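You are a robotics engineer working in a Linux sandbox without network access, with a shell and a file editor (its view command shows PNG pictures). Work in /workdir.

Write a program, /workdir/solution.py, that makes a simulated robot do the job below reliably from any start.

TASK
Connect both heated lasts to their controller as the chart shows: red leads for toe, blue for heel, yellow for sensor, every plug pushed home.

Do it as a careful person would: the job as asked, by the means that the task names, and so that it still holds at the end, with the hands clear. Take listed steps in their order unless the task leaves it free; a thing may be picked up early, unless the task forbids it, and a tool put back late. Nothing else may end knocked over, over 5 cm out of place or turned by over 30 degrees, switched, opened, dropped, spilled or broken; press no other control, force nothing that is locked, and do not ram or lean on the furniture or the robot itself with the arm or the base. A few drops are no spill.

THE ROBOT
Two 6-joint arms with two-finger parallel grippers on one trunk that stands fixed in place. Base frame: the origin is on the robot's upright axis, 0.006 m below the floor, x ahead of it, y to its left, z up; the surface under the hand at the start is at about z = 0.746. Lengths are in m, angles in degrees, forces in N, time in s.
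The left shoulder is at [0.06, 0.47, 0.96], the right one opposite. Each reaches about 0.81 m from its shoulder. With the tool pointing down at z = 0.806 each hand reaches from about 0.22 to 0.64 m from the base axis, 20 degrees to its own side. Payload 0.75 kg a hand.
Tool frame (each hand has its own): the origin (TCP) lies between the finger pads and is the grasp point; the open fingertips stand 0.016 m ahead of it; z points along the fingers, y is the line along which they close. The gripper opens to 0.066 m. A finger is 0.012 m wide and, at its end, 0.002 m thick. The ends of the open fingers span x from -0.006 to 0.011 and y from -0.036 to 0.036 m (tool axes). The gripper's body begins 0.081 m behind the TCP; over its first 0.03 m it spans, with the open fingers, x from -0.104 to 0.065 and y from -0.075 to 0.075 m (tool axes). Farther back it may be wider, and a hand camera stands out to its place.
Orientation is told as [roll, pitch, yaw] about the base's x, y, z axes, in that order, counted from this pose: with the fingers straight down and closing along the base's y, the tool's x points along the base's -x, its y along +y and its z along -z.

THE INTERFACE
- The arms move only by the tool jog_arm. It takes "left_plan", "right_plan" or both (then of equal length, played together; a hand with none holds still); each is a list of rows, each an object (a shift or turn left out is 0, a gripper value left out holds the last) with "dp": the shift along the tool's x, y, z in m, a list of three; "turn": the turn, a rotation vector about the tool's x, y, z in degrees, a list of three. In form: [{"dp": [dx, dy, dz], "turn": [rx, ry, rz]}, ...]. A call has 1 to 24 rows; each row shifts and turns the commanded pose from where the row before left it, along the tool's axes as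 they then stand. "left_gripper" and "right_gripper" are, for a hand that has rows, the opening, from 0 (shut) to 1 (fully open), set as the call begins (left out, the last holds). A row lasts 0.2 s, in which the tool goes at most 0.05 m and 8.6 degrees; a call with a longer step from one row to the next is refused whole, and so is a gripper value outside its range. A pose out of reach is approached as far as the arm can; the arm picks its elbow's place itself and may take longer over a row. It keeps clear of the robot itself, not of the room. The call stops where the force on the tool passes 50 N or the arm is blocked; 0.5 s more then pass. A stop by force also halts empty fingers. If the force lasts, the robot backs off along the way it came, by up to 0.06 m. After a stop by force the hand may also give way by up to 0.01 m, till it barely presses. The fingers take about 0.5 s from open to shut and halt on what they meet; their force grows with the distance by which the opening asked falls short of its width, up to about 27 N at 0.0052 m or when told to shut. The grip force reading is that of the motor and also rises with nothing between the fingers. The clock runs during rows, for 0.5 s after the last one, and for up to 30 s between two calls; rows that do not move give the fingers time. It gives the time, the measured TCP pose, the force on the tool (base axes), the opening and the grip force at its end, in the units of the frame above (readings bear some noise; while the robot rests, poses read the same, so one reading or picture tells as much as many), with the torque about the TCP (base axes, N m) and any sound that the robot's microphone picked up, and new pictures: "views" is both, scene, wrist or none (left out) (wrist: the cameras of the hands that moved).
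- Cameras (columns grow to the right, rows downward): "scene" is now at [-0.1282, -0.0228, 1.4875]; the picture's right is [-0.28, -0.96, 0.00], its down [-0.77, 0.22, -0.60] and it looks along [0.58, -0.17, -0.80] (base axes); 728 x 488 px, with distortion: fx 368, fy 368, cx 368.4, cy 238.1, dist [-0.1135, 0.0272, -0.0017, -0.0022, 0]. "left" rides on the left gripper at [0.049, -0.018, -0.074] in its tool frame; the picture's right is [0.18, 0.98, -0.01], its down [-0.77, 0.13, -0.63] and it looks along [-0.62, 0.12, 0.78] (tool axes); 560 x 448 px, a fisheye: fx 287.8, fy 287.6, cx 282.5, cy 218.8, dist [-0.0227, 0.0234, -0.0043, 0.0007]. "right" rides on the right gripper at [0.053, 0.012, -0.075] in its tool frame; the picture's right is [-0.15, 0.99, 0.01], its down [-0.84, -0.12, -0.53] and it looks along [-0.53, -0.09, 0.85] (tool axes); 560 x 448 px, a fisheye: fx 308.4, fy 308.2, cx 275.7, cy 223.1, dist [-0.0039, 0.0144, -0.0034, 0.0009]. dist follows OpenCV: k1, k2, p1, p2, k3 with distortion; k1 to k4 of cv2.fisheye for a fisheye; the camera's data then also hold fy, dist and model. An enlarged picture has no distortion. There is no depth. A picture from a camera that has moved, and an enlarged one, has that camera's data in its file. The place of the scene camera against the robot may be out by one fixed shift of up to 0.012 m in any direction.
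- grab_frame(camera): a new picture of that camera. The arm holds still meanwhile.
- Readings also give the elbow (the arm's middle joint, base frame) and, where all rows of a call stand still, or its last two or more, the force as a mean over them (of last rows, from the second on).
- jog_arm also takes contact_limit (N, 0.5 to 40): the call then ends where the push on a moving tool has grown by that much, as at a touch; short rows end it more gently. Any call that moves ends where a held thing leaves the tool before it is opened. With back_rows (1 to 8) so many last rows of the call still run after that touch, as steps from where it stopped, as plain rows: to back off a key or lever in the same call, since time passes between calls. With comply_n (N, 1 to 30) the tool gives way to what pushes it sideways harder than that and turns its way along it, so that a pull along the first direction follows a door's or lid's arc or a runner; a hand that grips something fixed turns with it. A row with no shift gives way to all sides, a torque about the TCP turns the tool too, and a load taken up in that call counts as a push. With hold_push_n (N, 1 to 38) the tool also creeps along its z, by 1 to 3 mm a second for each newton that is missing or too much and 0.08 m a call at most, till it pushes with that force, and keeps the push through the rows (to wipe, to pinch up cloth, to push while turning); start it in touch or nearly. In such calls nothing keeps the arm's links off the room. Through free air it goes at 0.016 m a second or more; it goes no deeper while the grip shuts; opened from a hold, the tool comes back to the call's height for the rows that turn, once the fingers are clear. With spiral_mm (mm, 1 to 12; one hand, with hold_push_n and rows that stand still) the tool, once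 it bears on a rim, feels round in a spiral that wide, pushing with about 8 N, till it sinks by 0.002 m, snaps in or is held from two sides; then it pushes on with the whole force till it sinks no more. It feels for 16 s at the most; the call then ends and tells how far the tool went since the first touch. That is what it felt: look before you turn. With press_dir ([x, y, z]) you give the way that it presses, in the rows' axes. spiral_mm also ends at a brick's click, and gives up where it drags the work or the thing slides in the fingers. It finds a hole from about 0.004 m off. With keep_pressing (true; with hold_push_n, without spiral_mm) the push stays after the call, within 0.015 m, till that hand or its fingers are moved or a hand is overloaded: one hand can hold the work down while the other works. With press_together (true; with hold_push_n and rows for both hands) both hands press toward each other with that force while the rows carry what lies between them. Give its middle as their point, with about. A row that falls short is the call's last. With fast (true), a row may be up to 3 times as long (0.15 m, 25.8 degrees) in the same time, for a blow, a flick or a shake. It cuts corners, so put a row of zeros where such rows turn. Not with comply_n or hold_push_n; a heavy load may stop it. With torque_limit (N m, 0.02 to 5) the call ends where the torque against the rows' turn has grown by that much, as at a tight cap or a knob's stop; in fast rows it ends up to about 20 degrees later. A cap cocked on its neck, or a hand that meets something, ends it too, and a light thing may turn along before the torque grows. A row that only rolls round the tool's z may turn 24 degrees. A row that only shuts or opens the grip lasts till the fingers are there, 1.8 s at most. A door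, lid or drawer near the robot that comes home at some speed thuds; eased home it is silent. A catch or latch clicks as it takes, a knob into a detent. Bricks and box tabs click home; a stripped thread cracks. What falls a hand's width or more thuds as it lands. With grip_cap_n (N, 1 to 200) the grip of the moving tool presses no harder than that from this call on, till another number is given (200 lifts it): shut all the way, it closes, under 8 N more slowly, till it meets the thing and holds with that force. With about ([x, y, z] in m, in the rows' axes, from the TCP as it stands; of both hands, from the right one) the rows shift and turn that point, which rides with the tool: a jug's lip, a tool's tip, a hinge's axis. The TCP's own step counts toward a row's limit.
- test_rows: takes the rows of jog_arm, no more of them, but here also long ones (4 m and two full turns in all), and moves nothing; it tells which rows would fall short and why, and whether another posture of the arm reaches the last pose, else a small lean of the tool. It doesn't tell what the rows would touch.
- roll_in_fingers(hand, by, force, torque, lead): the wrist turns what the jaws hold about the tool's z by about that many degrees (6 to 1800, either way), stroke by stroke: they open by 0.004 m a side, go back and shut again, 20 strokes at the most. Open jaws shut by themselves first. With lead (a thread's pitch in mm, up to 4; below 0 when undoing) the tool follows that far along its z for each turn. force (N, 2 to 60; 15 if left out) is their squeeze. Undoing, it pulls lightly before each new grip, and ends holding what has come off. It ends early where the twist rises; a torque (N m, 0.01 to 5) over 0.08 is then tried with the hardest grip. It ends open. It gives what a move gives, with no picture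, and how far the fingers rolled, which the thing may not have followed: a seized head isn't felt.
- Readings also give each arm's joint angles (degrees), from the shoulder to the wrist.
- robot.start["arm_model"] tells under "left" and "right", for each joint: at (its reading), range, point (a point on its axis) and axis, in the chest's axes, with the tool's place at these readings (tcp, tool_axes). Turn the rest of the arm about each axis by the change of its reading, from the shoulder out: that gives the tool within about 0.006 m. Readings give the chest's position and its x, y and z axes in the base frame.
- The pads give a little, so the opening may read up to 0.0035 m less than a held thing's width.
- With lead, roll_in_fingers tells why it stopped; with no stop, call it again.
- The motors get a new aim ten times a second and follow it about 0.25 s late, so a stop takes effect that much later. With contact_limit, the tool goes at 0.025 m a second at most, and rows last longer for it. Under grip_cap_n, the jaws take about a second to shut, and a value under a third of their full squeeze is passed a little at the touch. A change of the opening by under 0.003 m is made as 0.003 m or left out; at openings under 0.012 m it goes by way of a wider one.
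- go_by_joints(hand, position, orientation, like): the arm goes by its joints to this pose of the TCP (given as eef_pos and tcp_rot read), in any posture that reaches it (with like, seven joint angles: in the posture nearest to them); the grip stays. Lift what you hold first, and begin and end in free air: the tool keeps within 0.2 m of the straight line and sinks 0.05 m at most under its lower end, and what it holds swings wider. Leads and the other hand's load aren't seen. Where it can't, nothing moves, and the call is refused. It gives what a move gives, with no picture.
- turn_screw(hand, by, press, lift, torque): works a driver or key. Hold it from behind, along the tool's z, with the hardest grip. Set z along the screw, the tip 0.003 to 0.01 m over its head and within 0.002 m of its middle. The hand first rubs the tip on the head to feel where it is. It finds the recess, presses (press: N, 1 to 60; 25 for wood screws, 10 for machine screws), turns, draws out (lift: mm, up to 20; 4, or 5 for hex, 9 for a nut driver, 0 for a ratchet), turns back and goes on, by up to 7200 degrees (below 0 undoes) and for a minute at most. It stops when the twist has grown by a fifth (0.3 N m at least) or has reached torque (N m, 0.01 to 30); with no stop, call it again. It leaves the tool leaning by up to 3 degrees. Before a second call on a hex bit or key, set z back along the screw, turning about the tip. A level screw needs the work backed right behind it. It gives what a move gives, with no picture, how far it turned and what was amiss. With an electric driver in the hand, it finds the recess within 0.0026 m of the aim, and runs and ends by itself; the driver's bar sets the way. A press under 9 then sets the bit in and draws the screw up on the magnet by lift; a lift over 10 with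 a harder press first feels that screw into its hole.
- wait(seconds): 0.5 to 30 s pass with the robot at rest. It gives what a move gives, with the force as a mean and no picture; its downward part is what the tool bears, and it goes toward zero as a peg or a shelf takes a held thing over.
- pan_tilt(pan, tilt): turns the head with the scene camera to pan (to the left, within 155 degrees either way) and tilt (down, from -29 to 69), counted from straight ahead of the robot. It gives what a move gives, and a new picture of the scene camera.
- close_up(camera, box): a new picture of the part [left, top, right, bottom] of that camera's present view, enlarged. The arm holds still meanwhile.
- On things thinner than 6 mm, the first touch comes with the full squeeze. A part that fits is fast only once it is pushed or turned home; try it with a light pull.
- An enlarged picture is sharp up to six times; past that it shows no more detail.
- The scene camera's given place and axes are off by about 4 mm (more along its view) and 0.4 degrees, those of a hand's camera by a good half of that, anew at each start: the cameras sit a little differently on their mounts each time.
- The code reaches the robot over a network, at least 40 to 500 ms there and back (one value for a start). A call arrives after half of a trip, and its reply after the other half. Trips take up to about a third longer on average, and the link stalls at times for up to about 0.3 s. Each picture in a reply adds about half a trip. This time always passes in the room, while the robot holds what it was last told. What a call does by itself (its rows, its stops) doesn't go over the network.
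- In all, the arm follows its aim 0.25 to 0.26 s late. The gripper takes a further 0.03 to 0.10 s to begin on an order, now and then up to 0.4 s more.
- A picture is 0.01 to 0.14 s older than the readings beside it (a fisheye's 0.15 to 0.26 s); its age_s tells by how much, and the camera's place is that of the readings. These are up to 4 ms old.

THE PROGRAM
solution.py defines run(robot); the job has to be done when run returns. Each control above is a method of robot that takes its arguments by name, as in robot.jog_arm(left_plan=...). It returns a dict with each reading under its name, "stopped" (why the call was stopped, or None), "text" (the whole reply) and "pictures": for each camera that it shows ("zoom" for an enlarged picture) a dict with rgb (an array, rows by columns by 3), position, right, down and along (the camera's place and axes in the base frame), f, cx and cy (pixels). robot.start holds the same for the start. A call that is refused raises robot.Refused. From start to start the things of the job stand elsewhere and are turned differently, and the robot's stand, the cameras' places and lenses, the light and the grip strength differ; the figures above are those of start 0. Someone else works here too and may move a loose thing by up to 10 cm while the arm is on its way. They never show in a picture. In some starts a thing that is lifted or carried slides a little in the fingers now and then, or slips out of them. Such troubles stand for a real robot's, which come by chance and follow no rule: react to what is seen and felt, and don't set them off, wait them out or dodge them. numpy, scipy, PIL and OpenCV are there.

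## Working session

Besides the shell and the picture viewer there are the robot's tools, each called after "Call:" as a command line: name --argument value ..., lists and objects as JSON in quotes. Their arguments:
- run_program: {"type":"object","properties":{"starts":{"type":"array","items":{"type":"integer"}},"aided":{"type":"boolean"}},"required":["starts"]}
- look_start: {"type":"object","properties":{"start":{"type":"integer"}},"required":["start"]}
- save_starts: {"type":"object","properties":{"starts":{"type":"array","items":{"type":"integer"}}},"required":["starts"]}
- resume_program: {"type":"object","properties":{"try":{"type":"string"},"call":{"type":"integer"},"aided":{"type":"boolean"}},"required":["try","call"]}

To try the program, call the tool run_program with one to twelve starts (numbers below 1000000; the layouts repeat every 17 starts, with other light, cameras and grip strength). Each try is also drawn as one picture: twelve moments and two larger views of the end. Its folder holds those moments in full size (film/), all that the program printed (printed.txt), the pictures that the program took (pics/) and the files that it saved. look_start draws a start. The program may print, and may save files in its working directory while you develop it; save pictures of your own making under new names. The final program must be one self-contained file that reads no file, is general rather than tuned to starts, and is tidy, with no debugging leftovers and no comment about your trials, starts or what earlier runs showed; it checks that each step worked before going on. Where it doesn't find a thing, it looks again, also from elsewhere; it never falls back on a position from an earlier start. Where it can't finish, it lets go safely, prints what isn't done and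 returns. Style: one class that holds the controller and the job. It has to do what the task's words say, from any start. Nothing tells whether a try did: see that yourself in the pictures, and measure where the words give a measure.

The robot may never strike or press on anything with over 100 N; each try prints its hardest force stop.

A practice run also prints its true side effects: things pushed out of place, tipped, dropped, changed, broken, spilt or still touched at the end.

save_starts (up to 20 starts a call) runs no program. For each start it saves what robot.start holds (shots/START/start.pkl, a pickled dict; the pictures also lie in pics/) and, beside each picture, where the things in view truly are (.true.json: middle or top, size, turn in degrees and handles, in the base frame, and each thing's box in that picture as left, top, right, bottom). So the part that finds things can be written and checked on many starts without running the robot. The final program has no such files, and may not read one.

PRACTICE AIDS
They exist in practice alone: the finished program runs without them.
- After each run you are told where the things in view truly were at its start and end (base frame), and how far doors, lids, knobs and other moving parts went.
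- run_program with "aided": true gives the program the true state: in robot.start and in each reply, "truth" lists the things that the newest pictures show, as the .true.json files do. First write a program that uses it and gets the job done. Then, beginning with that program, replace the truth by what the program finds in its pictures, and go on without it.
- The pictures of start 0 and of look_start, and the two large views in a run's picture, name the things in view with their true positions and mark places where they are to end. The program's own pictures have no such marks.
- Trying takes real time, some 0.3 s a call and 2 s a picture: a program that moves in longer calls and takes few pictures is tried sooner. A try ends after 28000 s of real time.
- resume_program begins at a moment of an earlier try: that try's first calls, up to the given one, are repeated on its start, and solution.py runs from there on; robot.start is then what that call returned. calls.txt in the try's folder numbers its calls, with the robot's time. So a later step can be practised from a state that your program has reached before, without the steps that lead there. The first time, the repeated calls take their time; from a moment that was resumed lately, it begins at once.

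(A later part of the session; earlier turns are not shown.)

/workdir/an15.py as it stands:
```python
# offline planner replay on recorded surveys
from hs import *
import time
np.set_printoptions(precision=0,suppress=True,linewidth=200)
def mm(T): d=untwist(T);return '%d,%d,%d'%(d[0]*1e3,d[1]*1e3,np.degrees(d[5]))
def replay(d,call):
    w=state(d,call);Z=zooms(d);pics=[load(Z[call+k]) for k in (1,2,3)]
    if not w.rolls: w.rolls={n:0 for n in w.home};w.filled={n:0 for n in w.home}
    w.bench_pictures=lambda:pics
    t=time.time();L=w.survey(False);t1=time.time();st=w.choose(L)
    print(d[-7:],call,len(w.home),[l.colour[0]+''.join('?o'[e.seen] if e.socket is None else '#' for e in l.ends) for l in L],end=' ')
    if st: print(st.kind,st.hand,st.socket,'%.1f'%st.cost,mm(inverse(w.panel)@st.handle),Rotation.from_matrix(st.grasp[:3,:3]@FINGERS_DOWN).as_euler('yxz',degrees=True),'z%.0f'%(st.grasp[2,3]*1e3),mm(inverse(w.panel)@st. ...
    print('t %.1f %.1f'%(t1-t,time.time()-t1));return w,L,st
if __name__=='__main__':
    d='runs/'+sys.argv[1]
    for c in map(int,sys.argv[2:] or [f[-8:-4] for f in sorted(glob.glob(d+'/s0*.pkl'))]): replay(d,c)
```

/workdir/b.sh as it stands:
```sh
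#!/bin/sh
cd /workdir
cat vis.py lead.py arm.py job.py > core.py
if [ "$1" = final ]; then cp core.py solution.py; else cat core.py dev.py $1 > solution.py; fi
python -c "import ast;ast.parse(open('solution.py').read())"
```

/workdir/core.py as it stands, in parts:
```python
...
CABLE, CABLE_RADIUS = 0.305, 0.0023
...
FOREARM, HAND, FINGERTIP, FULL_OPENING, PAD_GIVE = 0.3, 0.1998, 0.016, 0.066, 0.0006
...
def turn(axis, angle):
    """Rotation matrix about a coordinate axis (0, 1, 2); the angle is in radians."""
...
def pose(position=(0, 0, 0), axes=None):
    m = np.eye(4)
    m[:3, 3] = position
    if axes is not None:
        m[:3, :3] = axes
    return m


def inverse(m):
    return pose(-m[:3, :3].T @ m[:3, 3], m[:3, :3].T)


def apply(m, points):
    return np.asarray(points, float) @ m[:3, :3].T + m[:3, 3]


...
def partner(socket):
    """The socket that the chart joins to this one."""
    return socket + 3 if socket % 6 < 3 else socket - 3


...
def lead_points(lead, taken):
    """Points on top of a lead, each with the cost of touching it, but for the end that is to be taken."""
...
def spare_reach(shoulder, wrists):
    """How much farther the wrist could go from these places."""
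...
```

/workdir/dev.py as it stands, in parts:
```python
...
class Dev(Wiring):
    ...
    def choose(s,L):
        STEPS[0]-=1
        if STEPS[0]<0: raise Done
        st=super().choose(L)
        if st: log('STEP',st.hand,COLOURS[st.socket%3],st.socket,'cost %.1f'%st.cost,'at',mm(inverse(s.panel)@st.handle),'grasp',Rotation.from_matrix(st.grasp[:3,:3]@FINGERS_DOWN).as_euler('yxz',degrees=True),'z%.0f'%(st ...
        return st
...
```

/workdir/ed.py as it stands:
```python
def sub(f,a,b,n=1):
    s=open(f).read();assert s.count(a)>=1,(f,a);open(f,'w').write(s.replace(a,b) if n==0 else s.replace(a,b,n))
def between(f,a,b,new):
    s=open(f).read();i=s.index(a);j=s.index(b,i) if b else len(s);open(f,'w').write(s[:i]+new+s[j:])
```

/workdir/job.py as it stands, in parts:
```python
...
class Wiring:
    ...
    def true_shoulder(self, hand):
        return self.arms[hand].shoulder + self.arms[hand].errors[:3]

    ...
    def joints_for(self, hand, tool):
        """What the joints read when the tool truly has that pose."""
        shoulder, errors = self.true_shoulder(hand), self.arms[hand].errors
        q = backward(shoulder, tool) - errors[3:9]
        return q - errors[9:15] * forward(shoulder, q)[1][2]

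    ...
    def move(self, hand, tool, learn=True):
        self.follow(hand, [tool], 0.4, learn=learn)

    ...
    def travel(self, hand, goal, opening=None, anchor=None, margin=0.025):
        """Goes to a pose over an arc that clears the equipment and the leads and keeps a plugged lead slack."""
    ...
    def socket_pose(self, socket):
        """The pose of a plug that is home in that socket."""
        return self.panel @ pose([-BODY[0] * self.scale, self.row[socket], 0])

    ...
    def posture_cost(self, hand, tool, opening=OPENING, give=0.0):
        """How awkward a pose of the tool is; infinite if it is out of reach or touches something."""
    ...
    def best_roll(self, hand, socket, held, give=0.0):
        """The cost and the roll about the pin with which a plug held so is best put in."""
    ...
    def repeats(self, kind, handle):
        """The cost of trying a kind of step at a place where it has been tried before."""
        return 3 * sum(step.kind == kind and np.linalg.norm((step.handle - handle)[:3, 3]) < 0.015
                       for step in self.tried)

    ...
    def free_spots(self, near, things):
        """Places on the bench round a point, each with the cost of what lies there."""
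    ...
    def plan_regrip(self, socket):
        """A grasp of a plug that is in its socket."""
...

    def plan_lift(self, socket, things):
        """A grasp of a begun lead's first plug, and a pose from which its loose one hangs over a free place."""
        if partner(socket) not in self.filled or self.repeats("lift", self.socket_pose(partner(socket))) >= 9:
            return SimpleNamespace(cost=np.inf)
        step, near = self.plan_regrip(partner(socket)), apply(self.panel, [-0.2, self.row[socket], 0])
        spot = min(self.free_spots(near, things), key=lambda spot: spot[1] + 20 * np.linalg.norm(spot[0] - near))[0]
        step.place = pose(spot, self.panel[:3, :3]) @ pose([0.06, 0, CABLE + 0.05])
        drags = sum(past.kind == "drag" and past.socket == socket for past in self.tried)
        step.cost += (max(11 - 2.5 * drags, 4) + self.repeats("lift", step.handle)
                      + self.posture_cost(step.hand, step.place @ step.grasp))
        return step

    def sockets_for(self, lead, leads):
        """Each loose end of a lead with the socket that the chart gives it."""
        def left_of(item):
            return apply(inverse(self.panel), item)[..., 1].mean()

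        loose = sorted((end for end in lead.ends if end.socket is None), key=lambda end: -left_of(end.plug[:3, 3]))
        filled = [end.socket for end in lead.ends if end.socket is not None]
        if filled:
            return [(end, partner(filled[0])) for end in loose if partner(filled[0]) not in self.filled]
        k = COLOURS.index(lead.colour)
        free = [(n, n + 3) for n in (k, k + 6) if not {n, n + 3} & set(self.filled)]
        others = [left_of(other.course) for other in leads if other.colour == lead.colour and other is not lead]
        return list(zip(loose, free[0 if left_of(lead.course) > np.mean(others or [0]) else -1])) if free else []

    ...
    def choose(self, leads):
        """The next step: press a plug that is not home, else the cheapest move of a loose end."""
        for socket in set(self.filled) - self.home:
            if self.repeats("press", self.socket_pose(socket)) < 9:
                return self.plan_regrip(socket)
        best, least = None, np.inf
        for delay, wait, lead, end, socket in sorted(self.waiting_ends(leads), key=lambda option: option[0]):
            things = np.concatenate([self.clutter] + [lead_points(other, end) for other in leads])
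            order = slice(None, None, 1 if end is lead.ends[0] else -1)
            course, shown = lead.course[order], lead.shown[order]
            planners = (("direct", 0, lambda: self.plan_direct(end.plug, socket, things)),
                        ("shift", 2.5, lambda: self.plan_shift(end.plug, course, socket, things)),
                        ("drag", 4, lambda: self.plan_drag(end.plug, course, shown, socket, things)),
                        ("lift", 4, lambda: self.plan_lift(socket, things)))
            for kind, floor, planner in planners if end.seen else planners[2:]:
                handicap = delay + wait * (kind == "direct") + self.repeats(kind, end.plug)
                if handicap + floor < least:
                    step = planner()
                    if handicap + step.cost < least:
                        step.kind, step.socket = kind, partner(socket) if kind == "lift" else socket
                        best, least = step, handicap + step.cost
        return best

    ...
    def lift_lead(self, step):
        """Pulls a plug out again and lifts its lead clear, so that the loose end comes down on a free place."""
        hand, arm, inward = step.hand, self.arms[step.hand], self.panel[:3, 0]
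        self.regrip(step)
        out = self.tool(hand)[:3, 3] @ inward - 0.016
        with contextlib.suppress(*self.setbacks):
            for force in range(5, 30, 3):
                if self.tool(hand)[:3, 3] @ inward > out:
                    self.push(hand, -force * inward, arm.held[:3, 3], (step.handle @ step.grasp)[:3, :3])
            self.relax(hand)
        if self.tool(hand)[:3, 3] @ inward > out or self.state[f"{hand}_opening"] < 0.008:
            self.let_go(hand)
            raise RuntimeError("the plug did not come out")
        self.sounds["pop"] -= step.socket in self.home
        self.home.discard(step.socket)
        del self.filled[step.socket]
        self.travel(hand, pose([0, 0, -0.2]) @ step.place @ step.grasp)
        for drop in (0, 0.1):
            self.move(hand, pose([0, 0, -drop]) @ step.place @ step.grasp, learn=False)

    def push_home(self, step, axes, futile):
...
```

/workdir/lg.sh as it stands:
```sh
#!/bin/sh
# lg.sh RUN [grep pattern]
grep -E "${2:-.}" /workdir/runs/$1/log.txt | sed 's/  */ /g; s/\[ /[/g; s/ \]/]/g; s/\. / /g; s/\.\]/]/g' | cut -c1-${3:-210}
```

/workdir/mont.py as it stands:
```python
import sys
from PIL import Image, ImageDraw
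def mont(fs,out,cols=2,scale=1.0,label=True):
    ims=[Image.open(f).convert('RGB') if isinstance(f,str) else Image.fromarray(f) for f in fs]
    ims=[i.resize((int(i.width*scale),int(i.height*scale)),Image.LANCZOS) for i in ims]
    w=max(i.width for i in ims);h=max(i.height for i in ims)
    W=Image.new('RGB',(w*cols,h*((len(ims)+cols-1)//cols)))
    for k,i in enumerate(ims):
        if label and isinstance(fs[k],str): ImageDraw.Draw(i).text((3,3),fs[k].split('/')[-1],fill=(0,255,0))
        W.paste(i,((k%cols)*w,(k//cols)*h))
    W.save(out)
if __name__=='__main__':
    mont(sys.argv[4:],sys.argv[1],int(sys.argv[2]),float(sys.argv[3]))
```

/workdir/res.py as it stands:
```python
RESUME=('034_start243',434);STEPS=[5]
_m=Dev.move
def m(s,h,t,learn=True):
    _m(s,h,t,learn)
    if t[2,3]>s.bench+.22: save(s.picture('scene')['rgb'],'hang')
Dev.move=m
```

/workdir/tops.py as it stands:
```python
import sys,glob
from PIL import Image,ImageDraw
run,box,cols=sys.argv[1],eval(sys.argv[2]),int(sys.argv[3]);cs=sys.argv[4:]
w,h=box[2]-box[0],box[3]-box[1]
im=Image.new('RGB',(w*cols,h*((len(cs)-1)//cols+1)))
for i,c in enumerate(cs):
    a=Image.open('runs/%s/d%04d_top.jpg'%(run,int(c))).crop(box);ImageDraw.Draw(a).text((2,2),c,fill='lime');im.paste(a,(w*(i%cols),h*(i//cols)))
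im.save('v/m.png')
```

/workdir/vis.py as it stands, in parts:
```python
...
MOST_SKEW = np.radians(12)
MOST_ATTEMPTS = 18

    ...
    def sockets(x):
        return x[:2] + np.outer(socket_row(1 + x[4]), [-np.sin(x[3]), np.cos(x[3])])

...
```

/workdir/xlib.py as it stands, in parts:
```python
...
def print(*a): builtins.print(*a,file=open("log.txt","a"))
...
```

```bash
cd /workdir && cat > an21.py <<'E'
from an15 import *
w,L,st=replay('runs/034_start243',437)
for so in w.filled.copy():
    s=w.plan_regrip(so);out=[]
    for x in (-.14,):
      for pit in (0,-.3,-.6):
        pl=w.panel@pose([x,w.row[partner(so)],-.033+CABLE+.05],turn(1,pit));t=pl@s.grasp
        out.append((round(float(w.posture_cost(s.hand,t)),1),int(1e3*spare_reach(w.true_shoulder(s.hand),apply(t,[0,0,-HAND]))),np.degrees(w.joints_for(s.hand,t))[3:].round().tolist()))
    print(so,s.hand,'%.1f'%s.cost,out)
E
python an21.py
```

```text
tart243 437 11 ['r##', 'r##', 'b##', 'bo#', 'y##', 'y##'] t 1.1 0.8
8 right 0.8 [(0.0, 157, [1.0, 63.0, 0.0]), (0.0, 138, [2.0, 38.0, -0.0]), (0.8, 102, [4.0, 12.0, -3.0])]
11 right 1.1 [(0.0, 150, [-25.0, 57.0, 43.0]), (0.0, 184, [-51.0, 42.0, 68.0]), (0.0, 164, [-90.0, 41.0, 106.0])]
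9 right 1.8 [(0.0, 74, [-19.0, 75.0, 44.0]), (0.0, 126, [-38.0, 58.0, 61.0]), (0.0, 175, [-66.0, 50.0, 87.0])]
6 right 1.0 [(0.0, 166, [-10.0, 58.0, 21.0]), (0.0, 141, [-26.0, 35.0, 36.0]), (0.1, 112, [-76.0, 21.0, 86.0])]
5 right 1.0 [(inf, -73, [-29.0, 96.0, 53.0]), (inf, -35, [-45.0, 86.0, 57.0]), (inf, -2, [-62.0, 76.0, 66.0])]
0 left 1.0 [(inf, 0, [40.0, 98.0, -67.0]), (0.0, 30, [57.0, 85.0, -81.0]), (0.0, 56, [76.0, 81.0, -95.0])]
3 left 1.0 [(0.0, 140, [34.0, 76.0, -71.0]), (0.0, 181, [54.0, 71.0, -88.0]), (0.0, 197, [74.0, 73.0, -105.0])]
7 right 1.0 [(0.0, 173, [-5.0, 56.0, 11.0]), (0.0, 129, [-13.0, 32.0, 19.0]), (0.9, 99, [-67.0, 11.0, 73.0])]
10 right 1.2 [(0.0, 129, [-27.0, 61.0, 49.0]), (0.0, 182, [-53.0, 47.0, 72.0]), (0.0, 196, [-87.0, 46.0, 106.0])]
2 left 1.1 [(inf, -77, [41.0, 100.0, -67.0]), (inf, -51, [58.0, 94.0, -70.0]), (inf, -28, [75.0, 88.0, -74.0])]
1 left 0.9 [(inf, -38, [41.0, 101.0, -65.0]), (inf, -10, [58.0, 94.0, -68.0]), (0.2, 13, [75.0, 85.0, -85.0])]
```

```bash
cd /workdir && python - <<'E'
from ed import *
between('job.py','''        step, near = self.plan_regrip(partner(socket))''','''    def sockets_for''','''        step, near = self.plan_regrip(partner(socket)), apply(self.panel, [-0.2, self.row[socket], 0])
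        places = []
        for (spot, cost), pitch in itertools.product(self.free_spots(near, things), (0, -0.4, 0.4)):
            place = pose(spot, self.panel[:3, :3]) @ pose([0.06, 0, CABLE + 0.05], turn(1, pitch))
            cost += sum(self.posture_cost(step.hand, pose([0, 0, -drop]) @ place @ step.grasp) for drop in (0, 0.2))
            places.append((cost + 40 * (spot - near) @ self.panel[:3, 0] + abs(pitch), place))
        cost, step.place = min(places, key=lambda option: option[0])
        drags = sum(past.kind == "drag" and past.socket == socket for past in self.tried)
        step.cost += max(10 - 2.5 * drags, 4) + cost / 3 + self.repeats("lift", step.handle)
        return step

''')
E
./b.sh res.py; cat > an21.py <<'E'
from an15 import *
for r in ('034_start243','034_start242','034_start250','034_start244'):
    w,L,st=replay('runs/'+r,int(sorted(glob.glob('runs/%s/s0*.pkl'%r))[-1][-8:-4]))
    things=np.concatenate([w.clutter]+[lead_points(x,None) for x in L])
    for so in sorted(w.filled):
        s=w.plan_lift(partner(so),things);print(so,s.hand[0],'%.1f'%s.cost,mm(inverse(w.panel)@s.place),'p%d'%np.degrees(-np.arcsin(s.place[2,0])),end=' | ')
    print()
E
python an21.py
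```

```text
tart243 437 11 ['r##', 'r##', 'b##', 'bo#', 'y##', 'y##'] lift left 1 11.1 -14,263,0 [-40.   0.  -0.] z11 -139,147,0 t 1.1 0.8
0 l 11.0 -140,153,0 p0 | 1 l 11.1 -139,147,0 p0 | 2 l 11.2 -139,142,0 p0 | 3 l 11.0 -140,308,0 p0 | 5 r 8.7 -139,58,0 p0 | 6 r 11.1 -139,-178,0 p0 | 7 r 11.1 -139,-183,0 p0 | 8 r 10.9 -139,-308,0 p0 | 9 r 11.8 -140,-22,0 p0 | 10 r 11.2 -139,-67,0 p0 | 11 r 11.1 -139,-113,0 p0 | 
tart242 439 12 ['r##', 'r##', 'b##', 'b##', 'y##', 'y##'] t 1.1 0.0
0 l 11.2 -140,239,0 p0 | 1 l 11.1 -140,231,0 p0 | 2 r 12.1 -140,23,0 p0 | 3 r 11.2 -140,69,0 p0 | 4 r 11.1 -140,61,0 p0 | 5 r 8.5 -140,54,0 p0 | 6 r 10.8 -140,-214,0 p0 | 7 r 10.7 -140,-261,0 p0 | 8 r 10.9 -140,-269,0 p0 | 9 r 11.1 -140,-23,0 p0 | 10 r 11.1 -140,-71,0 p0 | 11 r 10.8 -140,-119,0 p0 | 
tart250 412 12 ['r##', 'r##', 'b##', 'b##', 'y##', 'y##'] t 1.1 0.0
0 l 11.5 -140,115,0 p0 | 1 l 11.3 -139,69,0 p0 | 2 l 11.0 -139,63,0 p0 | 3 l 11.0 -139,309,0 p0 | 4 l 11.1 -139,262,0 p0 | 5 l 11.3 -139,216,0 p0 | 6 r 11.0 -139,-216,0 p0 | 7 r 10.9 -139,-262,0 p0 | 8 r 10.9 -139,-309,0 p0 | 9 r 10.8 -139,-23,0 p0 | 10 r 10.8 -139,-69,0 p0 | 11 r 10.9 -140,-115,0 p0 | 
tart244 455 12 ['r##', 'r##', 'b##', 'b##', 'y##', 'y##'] t 1.1 0.0
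0 l 11.5 -139,115,0 p0 | 1 l 11.2 -139,69,0 p0 | 2 l 10.9 -139,103,0 p0 | 3 l 11.0 -139,309,0 p0 | 4 l 11.0 -139,262,0 p0 | 5 r 11.1 -139,16,0 p0 | 6 r 10.8 -140,-216,0 p0 | 7 r 8.3 -139,-262,0 p0 | 8 r 10.8 -139,-309,0 p0 | 9 r 8.3 -139,-23,0 p0 | 10 r 10.7 -140,-69,0 p0 | 11 r 10.9 -139,-115,0 p0 | 
```

Call:
resume_program --try "034_start243" --call 434

```text
start 243: the program ran to its end; ended at 1271 s after 134 calls; force stops 0; side effects: none; picture: runs/038_start243/film.png
truly, at the start (base frame, m): red lead middle [0.439, 0.081, 0.74]; red plug middle [0.467, 0.251, 0.742], turned -166.0 degrees; red plug middle [0.441, -0.092, 0.742], turned -4.0 degrees; blue lead middle [0.395, 0.211, 0.74]; blue plug middle [0.258, 0.307, 0.742], turned -83.0 degrees; blue plug middle [0.483, 0.065, 0.742], turned -71.0 degrees; yellow lead middle [0.506, 0.08, 0.738]; yellow plug middle [0.494, 0.255, 0.742], turned -12.0 degrees; yellow plug middle [0.522, -0.087, 0.742], turned -143.0 degrees; red lead middle [0.539, -0.295, 0.738]; red plug middle [0.523, -0.121, 0.742], turned -63.0 degrees; red plug middle [0.571, -0.465, 0.742], turned 138.0 degrees; blue lead middle [0.408, -0.222, 0.738]; blue plug middle [0.342, -0.061, 0.742], turned -20.0 degrees; blue plug middle [0.497, -0.37, 0.742], turned -80.0 degrees; yellow lead middle [0.489, -0.298, 0.739]
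truly, at the end (base frame, m): red lead middle [0.432, 0.118, 0.76]; red plug middle [0.495, 0.226, 0.777], turned 26.0 degrees; red plug middle [0.528, 0.033, 0.777], turned -174.0 degrees; blue lead middle [0.492, 0.049, 0.776]; blue plug middle [0.503, 0.18, 0.777], turned 130.0 degrees; blue plug middle [0.534, -0.012, 0.777], turned -91.0 degrees; yellow lead middle [0.449, 0.027, 0.76]; yellow plug middle [0.512, 0.137, 0.777], turned 52.0 degrees; yellow plug middle [0.544, -0.057, 0.777], turned 118.0 degrees; red lead middle [0.486, -0.211, 0.763]; red plug middle [0.55, -0.102, 0.777], turned 37.0 degrees; red plug middle [0.581, -0.295, 0.777], turned -91.0 degrees; blue lead middle [0.493, -0.253, 0.765]; blue plug middle [0.557, -0.147, 0.777], turned 34.0 degrees; blue plug middle [0.588, -0.34, 0.777], turned -80.0 degrees; yellow lead middle [0.5, -0.3, 0.76]
All twelve plugs are home.
```

```bash
cd /workdir && ./lg.sh 038_start243 "STEP|SETBACK|END|!!|cable|PULL|PUSH|SURVEY" 230; python tops.py 038_start243 "(200,100,760,520)" 3 $(ls runs/038_start243/*top* | sed 's/.*d0//; s/_top.jpg//' | head -6); cp v/m.png v/m2.png; python mont.py v/m.png 2 1 runs/038_start243/*hang*
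```

```text
 437 SURVEY False home [0, 1, 2, 3, 5, 6, 7, 8, 9, 10, 11] ['r##', 'r##', 'b##', 'bo#', 'y##', 'y##'] t=3
 437 STEP left blue 1 cost 11.1 at [-14.6 263.4 0] [0 0 0] grasp [-40 0 -0] z11 SHIFT-lift [-140 148 322.5] [0 0 0]
 449 !! jog_arm None ['heard: pop']
 455 PULL 5:[-2.2 0.4 4.8] 8:[-2.4 0.5 4.8] 11:[-3.1 0.4 4.7] 14:[-3.6 0.2 4.7] 17:[-4.6 -0.1 4.7] 20:[-56.3 -35.2 -3.6]
 468 !! jog_arm None ['heard: snap']
 469 PUSH True [1.5 -0.1 -0.2] 6:[3.2 0.4 -0.1] 11:[3.6 0.5 0.1] 15:[4.4 0.8 0.1] 19:[5.5 0.9 0.4] 23:[8.1 1.1 0.2] end [7.6 0.2 0.2]
 476 SURVEY False home [0, 1, 2, 3, 5, 6, 7, 8, 9, 10, 11] ['r##', 'r##', 'b##', 'b#?', 'y##', 'y##'] t=98
 476 STEP left blue 4 cost 8.4 at [-285.4 245.3 -32.5] [-0 -0 -177.3] grasp [-15 0 -0] z9 SHIFT-drag [-160 165.3 -32.5] [0 0 153.7]
 479 cable [-0.2 1 0]
 510 SURVEY True home [0, 1, 2, 3, 5, 6, 7, 8, 9, 10, 11] ['r##', 'r##', 'b##', 'b#?', 'y##', 'y##'] t=177
 510 STEP right blue 4 cost 7.5 at [-270 186.3 -32.5] [-0 -0 -171.7] grasp [0 0 -0] z8 SHIFT-drag [-125 26.3 -32.5] [0 0 140.3]
 513 cable [-8.3 -1 16]
 524 !! SHED 4
 530 SURVEY True home [0, 1, 2, 3, 5, 6, 7, 8, 9, 10, 11] ['r##', 'r##', 'b##', 'b#o', 'y##', 'y##'] t=240
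 530 STEP right blue 4 cost 0.8 at [-167.4 49.2 -32.5] [0 0 167.8] grasp [-20 0 -0] z12 
 559 !! jog_arm None ['heard: snap']
 560 PUSH True [2 0.1 -0.6] 6:[4.1 0.1 -0.7] 11:[8.2 -0 -0.8] end [8.4 0.2 -0.5]
 568 SURVEY False home [0, 1, 2, 3, 4, 5, 6, 7, 8, 9, 10, 11] ['r##', 'r##', 'b##', 'b##', 'y##', 'y##'] t=362
 568 END 12 missing [] steps 20 t=362
```

View /workdir/v/m.png

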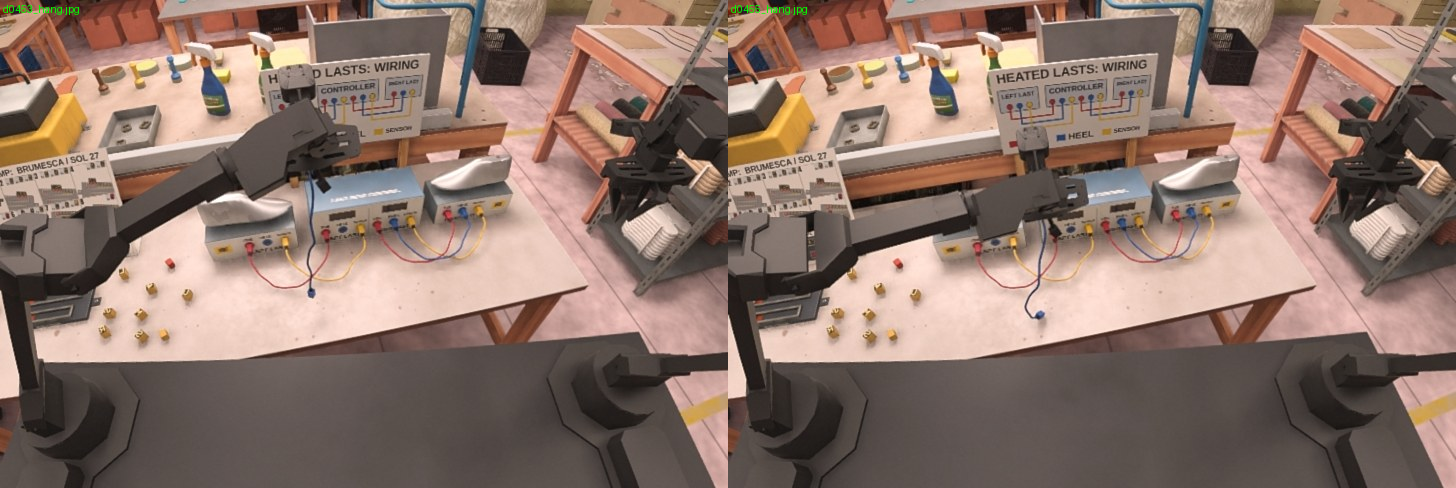

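View /workdir/v/m2.png

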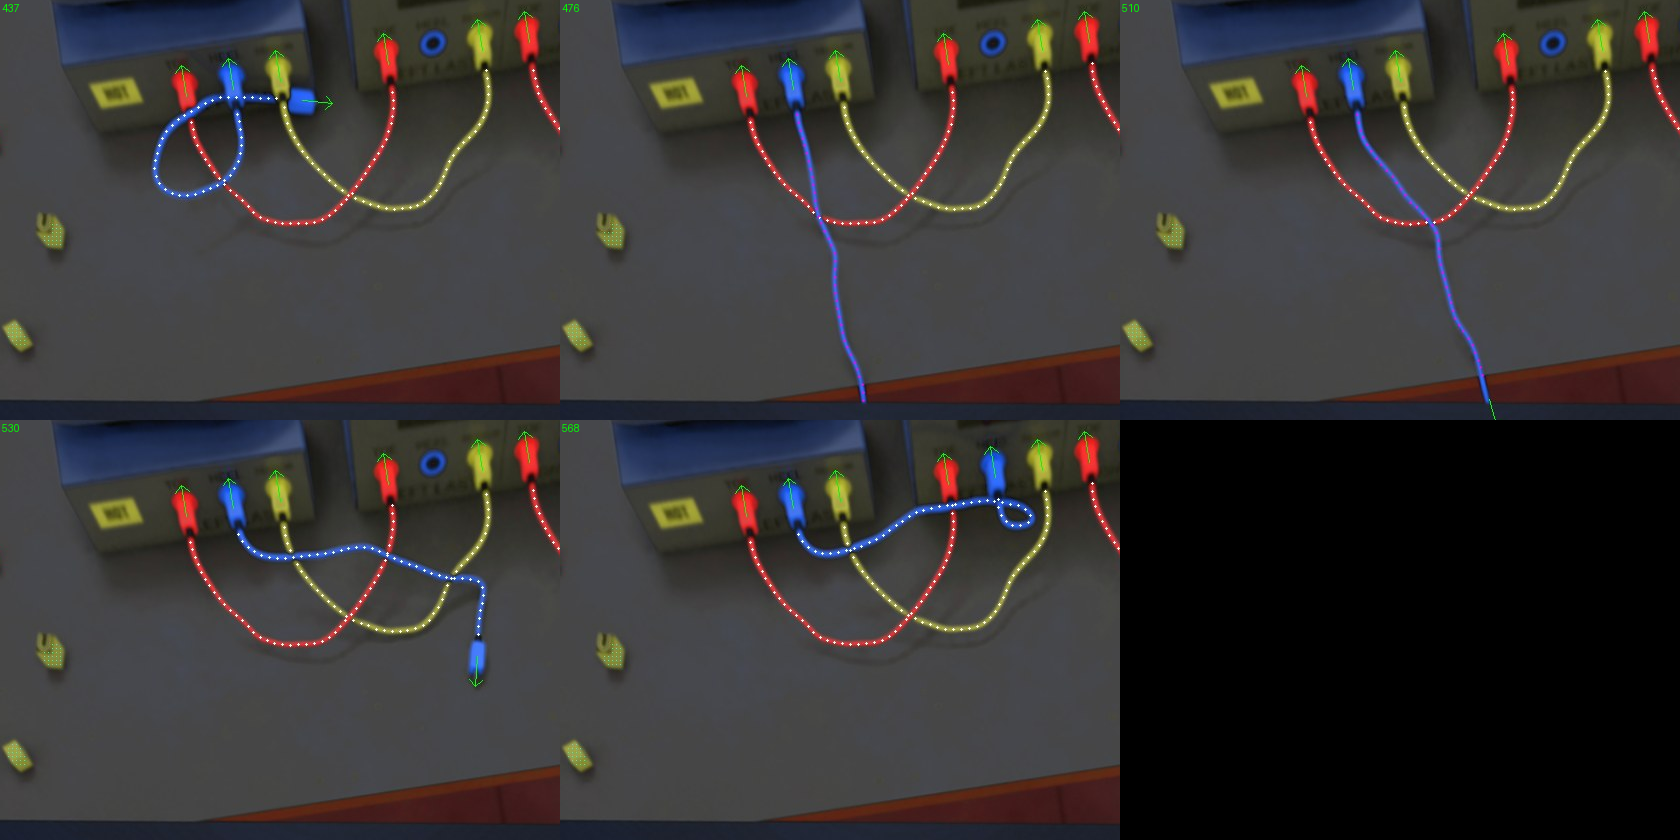

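```bash
cd /workdir && python - <<'E'
from ed import *
between('job.py','''    def plan_lift(self, socket, things):''','''    def sockets_for''','''    def plan_lift(self, socket, things):
        """A grasp of a begun lead's first plug, and a way that lifts the lead and trails it down on a free place."""
        first = partner(socket)
        if first not in self.filled or self.repeats("lift", self.socket_pose(first)) >= 9:
            return SimpleNamespace(cost=np.inf)
        step, ways = self.plan_regrip(first), []
        near = [-0.16, self.row[first] + 0.27 * np.sign(first - socket), 0]
        for (spot, cost), share in itertools.product(self.free_spots(apply(self.panel, near), things), (0.8, 0.4, 0)):
            x, y, z = apply(inverse(self.panel), spot)
            dx, dy = -0.11 - x, self.row[first] - y
            way = [self.panel @ pose([x + t * dx, y + t * dy, z + height], turn(2, share * np.arctan2(dy, dx)))
                   @ step.grasp for t, height in ((0.5, 0.17), (0.2, CABLE + 0.05), (0.6, 0.25), (0.95, 0.11))]
            cost += 20 * np.hypot(x - near[0], y - near[1]) + 3 * (0.8 - share)
            ways.append((cost + sum(self.posture_cost(step.hand, tool) for tool in way), way))
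        cost, step.way = min(ways, key=lambda option: option[0])
        drags = sum(past.kind == "drag" and past.socket == socket for past in self.tried)
        step.cost += max(10 - 2.5 * drags, 4) + cost / 3 + self.repeats("lift", step.handle)
        return step

''')
sub('job.py','''        self.travel(hand, pose([0, 0, -0.2]) @ step.place @ step.grasp)
        for drop in (0, 0.1):
            self.move(hand, pose([0, 0, -drop]) @ step.place @ step.grasp, learn=False)
''','''        for tool in step.way:
            self.travel(hand, tool)
''')
sub('job.py','''"""Pulls a plug out again and lifts its lead clear, so that the loose end comes down on a free place."""''','''"""Pulls a plug out again and lifts its lead clear of whatever the loose end lies under."""''')
sub('dev.py',"(mm(inverse(s.panel)@st.place) if st.kind!='press' else '')","(mm(inverse(s.panel)@st.place) if hasattr(st,'place') else mm(inverse(s.panel)@st.way[1]@inverse(st.grasp)) if st.kind=='lift' else '')")
sub('an21.py',"mm(inverse(w.panel)@s.place),'p%d'%np.degrees(-np.arcsin(s.place[2,0]))","mm(inverse(w.panel)@s.way[1]@inverse(s.grasp))")
E
echo "RESUME=('034_start243',434);STEPS=[5]" > res.py;./b.sh res.py; time python an21.py
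```

```text
tart243 437 11 ['r##', 'r##', 'b##', 'bo#', 'y##', 'y##'] lift left 1 12.6 -14,263,0 [-40.   0.  -0.] z11  t 1.0 0.8
0 l 12.2 -149,124,0 | 1 l 12.6 -181,207,30 | 2 l 13.0 -181,194,14 | 3 l 11.1 -149,329,-63 | 5 r 10.4 -181,46,-14 | 6 r 11.0 -149,-238,63 | 7 r 11.0 -149,-283,63 | 8 r 10.9 -149,-329,63 | 9 r 12.2 -149,-2,-31 | 10 r 11.5 -149,-47,-63 | 11 r 11.1 -149,-92,-63 | 
tart242 439 12 ['r##', 'r##', 'b##', 'b##', 'y##', 'y##'] t 1.0 0.0
0 l 12.7 -182,157,0 | 1 l 12.9 -181,237,14 | 2 r 12.1 -150,-1,63 | 3 r inf -94,143,-98 | 4 r 13.3 -182,95,-7 | 5 r 10.3 -182,47,-14 | 6 r 10.8 -150,-239,63 | 7 r 10.7 -150,-287,63 | 8 r 10.9 -150,-335,63 | 9 r 11.5 -150,1,-31 | 10 r 11.4 -149,-77,-62 | 11 r 10.8 -149,-93,-63 | 
tart250 412 12 ['r##', 'r##', 'b##', 'b##', 'y##', 'y##'] t 1.0 0.0
0 l 12.2 -181,93,28 | 1 l 12.1 -149,46,0 | 2 l 12.1 -149,32,0 | 3 l 11.0 -149,331,-63 | 4 l 11.1 -149,285,-63 | 5 l 11.3 -149,239,-63 | 6 r 11.3 -149,-239,63 | 7 r 11.3 -149,-285,63 | 8 r 11.4 -149,-331,31 | 9 r 11.6 -149,0,0 | 10 r 11.4 -149,-78,-31 | 11 r 11.3 -149,-93,-31 | 
tart244 455 12 ['r##', 'r##', 'b##', 'b##', 'y##', 'y##'] t 1.0 0.0
0 l 12.4 -149,93,0 | 1 l 12.3 -181,110,25 | 2 l 12.2 -149,64,0 | 3 l 11.0 -149,331,-63 | 4 l 11.0 -149,285,-63 | 5 r 13.8 -181,47,0 | 6 r 11.1 -149,-239,63 | 7 r 8.6 -149,-285,63 | 8 r 11.1 -149,-331,63 | 9 r 9.0 -149,-32,-31 | 10 r 11.1 -149,-46,-31 | 11 r 11.3 -149,-93,-31 | 
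real	0m12.652s
user	0m12.749s
sys	0m0.159s
```

Call:
resume_program --try "034_start243" --call 434

```text
start 243: the program ran to its end; ended at 1257 s after 125 calls; force stops 0; side effects: none; picture: runs/039_start243/film.png
truly, at the start (base frame, m): red lead middle [0.439, 0.081, 0.74]; red plug middle [0.467, 0.251, 0.742], turned -166.0 degrees; red plug middle [0.441, -0.092, 0.742], turned -4.0 degrees; blue lead middle [0.395, 0.211, 0.74]; blue plug middle [0.258, 0.307, 0.742], turned -83.0 degrees; blue plug middle [0.483, 0.065, 0.742], turned -71.0 degrees; yellow lead middle [0.506, 0.08, 0.738]; yellow plug middle [0.494, 0.255, 0.742], turned -12.0 degrees; yellow plug middle [0.522, -0.087, 0.742], turned -143.0 degrees; red lead middle [0.539, -0.295, 0.738]; red plug middle [0.523, -0.121, 0.742], turned -63.0 degrees; red plug middle [0.571, -0.465, 0.742], turned 138.0 degrees; blue lead middle [0.408, -0.222, 0.738]; blue plug middle [0.342, -0.061, 0.742], turned -20.0 degrees; blue plug middle [0.497, -0.37, 0.742], turned -80.0 degrees; yellow lead middle [0.489, -0.298, 0.739]
truly, at the end (base frame, m): red lead middle [0.432, 0.118, 0.761]; red plug middle [0.495, 0.226, 0.777], turned 25.0 degrees; red plug middle [0.528, 0.033, 0.777], turned -177.0 degrees; blue lead middle [0.491, 0.046, 0.775]; blue plug middle [0.502, 0.18, 0.777], turned 158.0 degrees; blue plug middle [0.534, -0.012, 0.777], turned -84.0 degrees; yellow lead middle [0.449, 0.027, 0.76]; yellow plug middle [0.512, 0.137, 0.777], turned 53.0 degrees; yellow plug middle [0.544, -0.057, 0.777], turned 121.0 degrees; red lead middle [0.486, -0.211, 0.763]; red plug middle [0.55, -0.102, 0.777], turned 37.0 degrees; red plug middle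 [0.581, -0.295, 0.777], turned -91.0 degrees; blue lead middle [0.493, -0.253, 0.765]; blue plug middle [0.557, -0.147, 0.777], turned 34.0 degrees; blue plug middle [0.588, -0.34, 0.777], turned -80.0 degrees; yellow lead middle [0.5, -0.3, 0.76]
All twelve plugs are home.
```

```bash
cd /workdir && ./lg.sh 039_start243 "STEP|SETBACK|END|cable|PULL" 200; cat > an21.py <<'E'
from an15 import *
for r in ('034_start243','034_start242','034_start250'):
    w,L,st=replay('runs/'+r,int(sorted(glob.glob('runs/%s/s0*.pkl'%r))[-1][-8:-4]))
    for first in (1,10):
        s=w.plan_regrip(first);sg=np.sign(first-partner(first));o=[]
        for dy in (.1,.15,.2):
          for yaw in (0,-.5):
            o.append([int(1e3*spare_reach(w.true_shoulder(s.hand),apply(w.panel@pose([-.1,w.row[first]+sg*dy,.32],turn(2,-sg*yaw))@s.grasp,[0,0,-HAND])))])
        print(first,s.hand,o)
E
python an21.py
```

```text
 437 STEP left blue 1 cost 12.6 at [-14.6 263.4 0] [0 0 0] grasp [-40 0 -0] z11 SHIFT-lift [-182 207.4 322.5] [0 -0 30.3]
 453 PULL 5:[-4.1 0.7 5.3] 8:[-4.2 0.7 5.4] 11:[-5 0.6 5.2] 14:[-6.1 0.4 5.3] 17:[-50.9 -30.7 -0.4]
 474 STEP left blue 4 cost 8.7 at [-286 264.8 -32.5] [0 0 179.8] grasp [-15 0 -0] z9 SHIFT-drag [-200 144.8 -32.5] [0 0 136.1]
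 477 cable [-0.1 0.5 0]
 510 STEP right blue 4 cost 7.4 at [-270.8 181 -32.5] [0 0 174.2] grasp [0 0 -0] z8 SHIFT-drag [-125 21 -32.5] [0 0 138.4]
 513 cable [-2.2 1.7 4]
 530 STEP right blue 4 cost 0.8 at [-166.9 75.7 -32.5] [0 0 155.2] grasp [-20 0 -0] z12 
 559 END 12 missing [] steps 20 t=329
tart243 437 11 ['r##', 'r##', 'b##', 'bo#', 'y##', 'y##'] lift left 1 12.6 -14,263,0 [-40.   0.  -0.] z11  t 1.1 0.9
1 left [[32], [78], [-7], [40], [-50], [0]]
10 right [[143], [147], [125], [136], [103], [120]]
tart242 439 12 ['r##', 'r##', 'b##', 'b##', 'y##', 'y##'] t 1.1 0.0
1 left [[-33], [-6], [-65], [-34], [-99], [-65]]
10 right [[175], [163], [149], [173], [118], [149]]
tart250 412 12 ['r##', 'r##', 'b##', 'b##', 'y##', 'y##'] t 1.0 0.0
1 left [[46], [60], [21], [40], [-6], [15]]
10 right [[149], [172], [113], [155], [74], [119]]
```

```bash
cd /workdir && python - <<'E'
from ed import *
between('job.py','''    def plan_lift(self, socket, things):''','''    def sockets_for''','''    def trailing_ways(self, step, socket, things):
        """Ways of the tool that lift a held lead and trail it down toward a socket, each with its cost."""
        near = [-0.16, self.row[socket] + 0.27 * np.sign(socket - partner(socket)), 0]
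        for (spot, cost), share in itertools.product(self.free_spots(apply(self.panel, near), things), (0.8, 0.4, 0)):
            x, y, z = apply(inverse(self.panel), spot)
            dx, dy = -0.11 - x, self.row[socket] - y
            way = [self.panel @ pose([x + t * dx, y + t * dy, z + height], turn(2, share * np.arctan2(dy, dx)))
                   @ step.grasp for t, height in ((0.5, 0.17), (0.2, CABLE + 0.05), (0.6, 0.25), (0.95, 0.11))]
            cost += 20 * np.hypot(x - near[0], y - near[1]) + 5 * (0.8 - share)
            yield (cost + sum(self.posture_cost(step.hand, tool) for tool in way)) / 3, way

    def plan_lift(self, socket, things):
        """A grasp of a begun lead's first plug, and a way that lifts the lead and ends at one of its two sockets."""
        first = partner(socket)
        if first not in self.filled or sum(past.kind == "lift" for past in self.tried) >= MOST_LIFTS:
            return SimpleNamespace(cost=np.inf)
        step = self.plan_regrip(first)
        goals = {first: 0, socket: self.best_roll(step.hand, socket, inverse(step.grasp))[0] / 3}
        cost, step.way, step.socket = min(((cost + extra, way, goal) for goal, extra in goals.items()
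                                           for cost, way in self.trailing_ways(step, goal, things)),
                                          key=lambda option: option[0])
        drags = sum(past.kind == "drag" and past.socket == socket for past in self.tried)
        step.cost += cost + max(10 - 2.5 * drags, 4) + self.repeats("lift", step.handle)
        step.source = first
        return step

''')
sub('job.py','''kind, partner(socket) if kind == "lift" else socket''','''kind, step.socket if kind == "lift" else socket''')
sub('job.py','''        self.sounds["pop"] -= step.socket in self.home
        self.home.discard(step.socket)
        del self.filled[step.socket]''','''        self.sounds["pop"] -= step.source in self.home
        self.home.discard(step.source)
        del self.filled[step.source]''')
sub('vis.py','MOST_ATTEMPTS = 18','MOST_ATTEMPTS, MOST_LIFTS = 18, 6')
E
cat > an21.py <<'E'
from an15 import *
for r in ('034_start243','034_start242','034_start250','034_start244'):
    w,L,st=replay('runs/'+r,int(sorted(glob.glob('runs/%s/s0*.pkl'%r))[-1][-8:-4]))
    things=np.concatenate([w.clutter]+[lead_points(x,None) for x in L])
    for so in sorted(w.filled):
        s=w.plan_lift(partner(so),things);print(so,s.hand[0],s.socket,'%.1f'%s.cost,mm(inverse(w.panel)@s.way[1]@inverse(s.grasp)),end=' | ')
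    print()
E
./b.sh res.py; python an21.py
```

```text
tart243 437 11 ['r##', 'r##', 'b##', 'bo#', 'y##', 'y##'] lift left 4 11.8 -14,263,0 [-40.   0.  -0.] z11  t 1.1 1.1
0 l 3 11.9 -149,329,-63 | 1 l 4 11.8 -149,283,-63 | 2 l 5 12.2 -149,238,-63 | 3 l 3 11.1 -149,329,-63 | 5 r 5 10.4 -181,46,-14 | 6 r 6 11.0 -149,-238,63 | 7 r 7 11.0 -149,-283,63 | 8 r 8 10.9 -149,-329,63 | 9 r 6 12.1 -149,-238,63 | 10 r 7 11.4 -149,-283,63 | 11 r 11 11.1 -149,-92,-63 | 
tart242 439 12 ['r##', 'r##', 'b##', 'b##', 'y##', 'y##'] t 1.1 0.0
0 l 0 12.7 -182,253,30 | 1 l 1 12.9 -181,237,14 | 2 r 2 12.1 -150,-1,63 | 3 r 3 inf -94,143,-98 | 4 r 4 13.6 -182,95,-7 | 5 r 2 9.8 -150,-1,63 | 6 r 6 10.8 -150,-239,63 | 7 r 7 10.7 -150,-287,63 | 8 r 8 10.9 -150,-335,63 | 9 r 6 11.4 -150,-239,63 | 10 r 7 11.4 -150,-287,63 | 11 r 11 10.8 -149,-93,-63 | 
tart250 412 12 ['r##', 'r##', 'b##', 'b##', 'y##', 'y##'] t 1.1 0.0
0 l 3 11.7 -149,331,-63 | 1 l 4 11.6 -149,285,-63 | 2 l 5 11.5 -149,239,-63 | 3 l 3 11.0 -149,331,-63 | 4 l 4 11.1 -149,285,-63 | 5 l 5 11.3 -149,239,-63 | 6 r 6 11.3 -149,-239,63 | 7 r 7 11.3 -149,-285,63 | 8 r 8 11.4 -121,-331,69 | 9 r 9 11.8 -181,-96,-47 | 10 r 7 11.7 -121,-285,69 | 11 r 11 11.6 -149,-93,-31 | 
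tart244 455 12 ['r##', 'r##', 'b##', 'b##', 'y##', 'y##'] t 1.1 0.0
0 l 3 11.7 -149,331,-63 | 1 l 4 11.5 -149,285,-63 | 2 l 5 11.4 -149,239,-63 | 3 l 3 11.0 -149,331,-63 | 4 l 4 11.0 -149,285,-63 | 5 r 5 14.3 -181,47,0 | 6 r 6 11.1 -149,-239,63 | 7 r 7 8.6 -149,-285,63 | 8 r 8 11.1 -149,-331,63 | 9 r 9 9.3 -149,-32,-31 | 10 r 10 11.3 -149,-46,-31 | 11 r 11 11.3 -181,-125,-54 | 
```

Call:
resume_program --try "034_start243" --call 434

```text
start 243: the program ran to its end; ended at 1156 s after 90 calls; force stops 0; side effects: none; picture: runs/040_start243/film.png
truly, at the start (base frame, m): red lead middle [0.439, 0.081, 0.74]; red plug middle [0.467, 0.251, 0.742], turned -166.0 degrees; red plug middle [0.441, -0.092, 0.742], turned -4.0 degrees; blue lead middle [0.395, 0.211, 0.74]; blue plug middle [0.258, 0.307, 0.742], turned -83.0 degrees; blue plug middle [0.483, 0.065, 0.742], turned -71.0 degrees; yellow lead middle [0.506, 0.08, 0.738]; yellow plug middle [0.494, 0.255, 0.742], turned -12.0 degrees; yellow plug middle [0.522, -0.087, 0.742], turned -143.0 degrees; red lead middle [0.539, -0.295, 0.738]; red plug middle [0.523, -0.121, 0.742], turned -63.0 degrees; red plug middle [0.571, -0.465, 0.742], turned 138.0 degrees; blue lead middle [0.408, -0.222, 0.738]; blue plug middle [0.342, -0.061, 0.742], turned -20.0 degrees; blue plug middle [0.497, -0.37, 0.742], turned -80.0 degrees; yellow lead middle [0.489, -0.298, 0.739]
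truly, at the end (base frame, m): red lead middle [0.433, 0.118, 0.759]; red plug middle [0.495, 0.226, 0.777], turned 67.0 degrees; red plug middle [0.528, 0.033, 0.777], turned -178.0 degrees; blue lead middle [0.444, 0.073, 0.763]; blue plug middle [0.534, -0.012, 0.777], turned -78.0 degrees; blue plug middle [0.502, 0.181, 0.778], turned 17.0 degrees; yellow lead middle [0.45, 0.028, 0.757]; yellow plug middle [0.512, 0.137, 0.777], turned 63.0 degrees; yellow plug middle [0.544, -0.057, 0.777], turned 119.0 degrees; red lead middle [0.486, -0.211, 0.763]; red plug middle [0.55, -0.102, 0.777], turned 37.0 degrees; red plug middle [0.581, -0.295, 0.777], turned -91.0 degrees; blue lead middle [0.493, -0.253, 0.765]; blue plug middle [0.557, -0.147, 0.777], turned 34.0 degrees; blue plug middle [0.588, -0.34, 0.777], turned -80.0 degrees; yellow lead middle [0.5, -0.3, 0.76]
All twelve plugs are home.
```

```bash
cd /workdir && ./lg.sh 040_start243 "STEP|SETBACK|END|cable|PULL|PUSH" 200; python tops.py 040_start243 "(150,100,700,520)" 3 $(ls runs/040_start243/*top* | sed 's/.*d0//; s/_top.jpg//' | tail -3); cp core.py v/core_v25.py
```

```text
 437 STEP left blue 4 cost 11.8 at [-14.6 263.4 0] [0 0 0] grasp [-40 0 -0] z11 SHIFT-lift [-150 284 322.5] [0 -0 -63.6]
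 454 PULL 5:[-5.5 195.8 6.1] 8:[-5.6 196.1 6.2] 11:[-7 196 6.3] 14:[-7.3 195.8 6.2] 17:[-8.5 195.5 6.1] 20:[-59.8 160.4 -1.7]
 469 PUSH True [1.7 -0.2 0.3] 6:[3 0.2 0.2] 11:[3.8 0.6 0.4] 15:[4.5 0.9 0.3] 19:[4.5 1 0.3] 23:[4.8 1 0.3] 25:[8 1.1 0.2] end [7.6 -0.2 0.6]
 477 STEP left blue 1 cost 8.0 at [-62.7 262 -32.5] [0 0 42.6] grasp [15 0 180] z9 SHIFT-drag [-200 222 -32.5] [0 0 25.2]
 480 cable [-0 0 0]
 495 STEP left blue 1 cost 0.3 at [-154.1 266 -32.5] [0 0 48.8] grasp [-40 0 -0] z11 
 517 PUSH True [1.2 -0.3 0.6] 6:[2.4 -0.1 0.6] 11:[3.5 0 0.9] 15:[3.9 0.4 0.8] 19:[4.3 0.6 0.8] 23:[7.2 1.1 1.4] end [7.4 -0.2 1.5]
 524 END 12 missing [] steps 19 t=229
```

View /workdir/v/m.png

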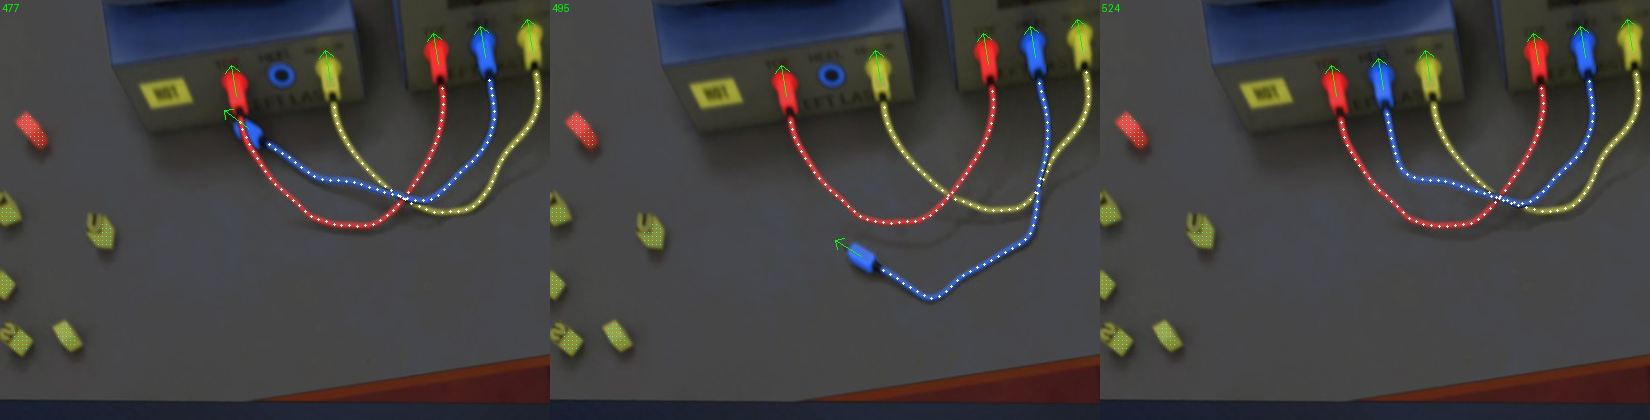

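```bash
cd /workdir && sed -i 's/near = \[-0.16, self.row\[socket\] + 0.27/near = [-0.19, self.row[socket] + 0.27/; s/dx, dy = -0.11 - x, self.row\[socket\] - y/dx, dy = -0.14 - x, self.row[socket] - y/' job.py && ./b.sh && cp core.py v/core_v25.py && awk 'length>120' core.py
```

```text
(no output)
```

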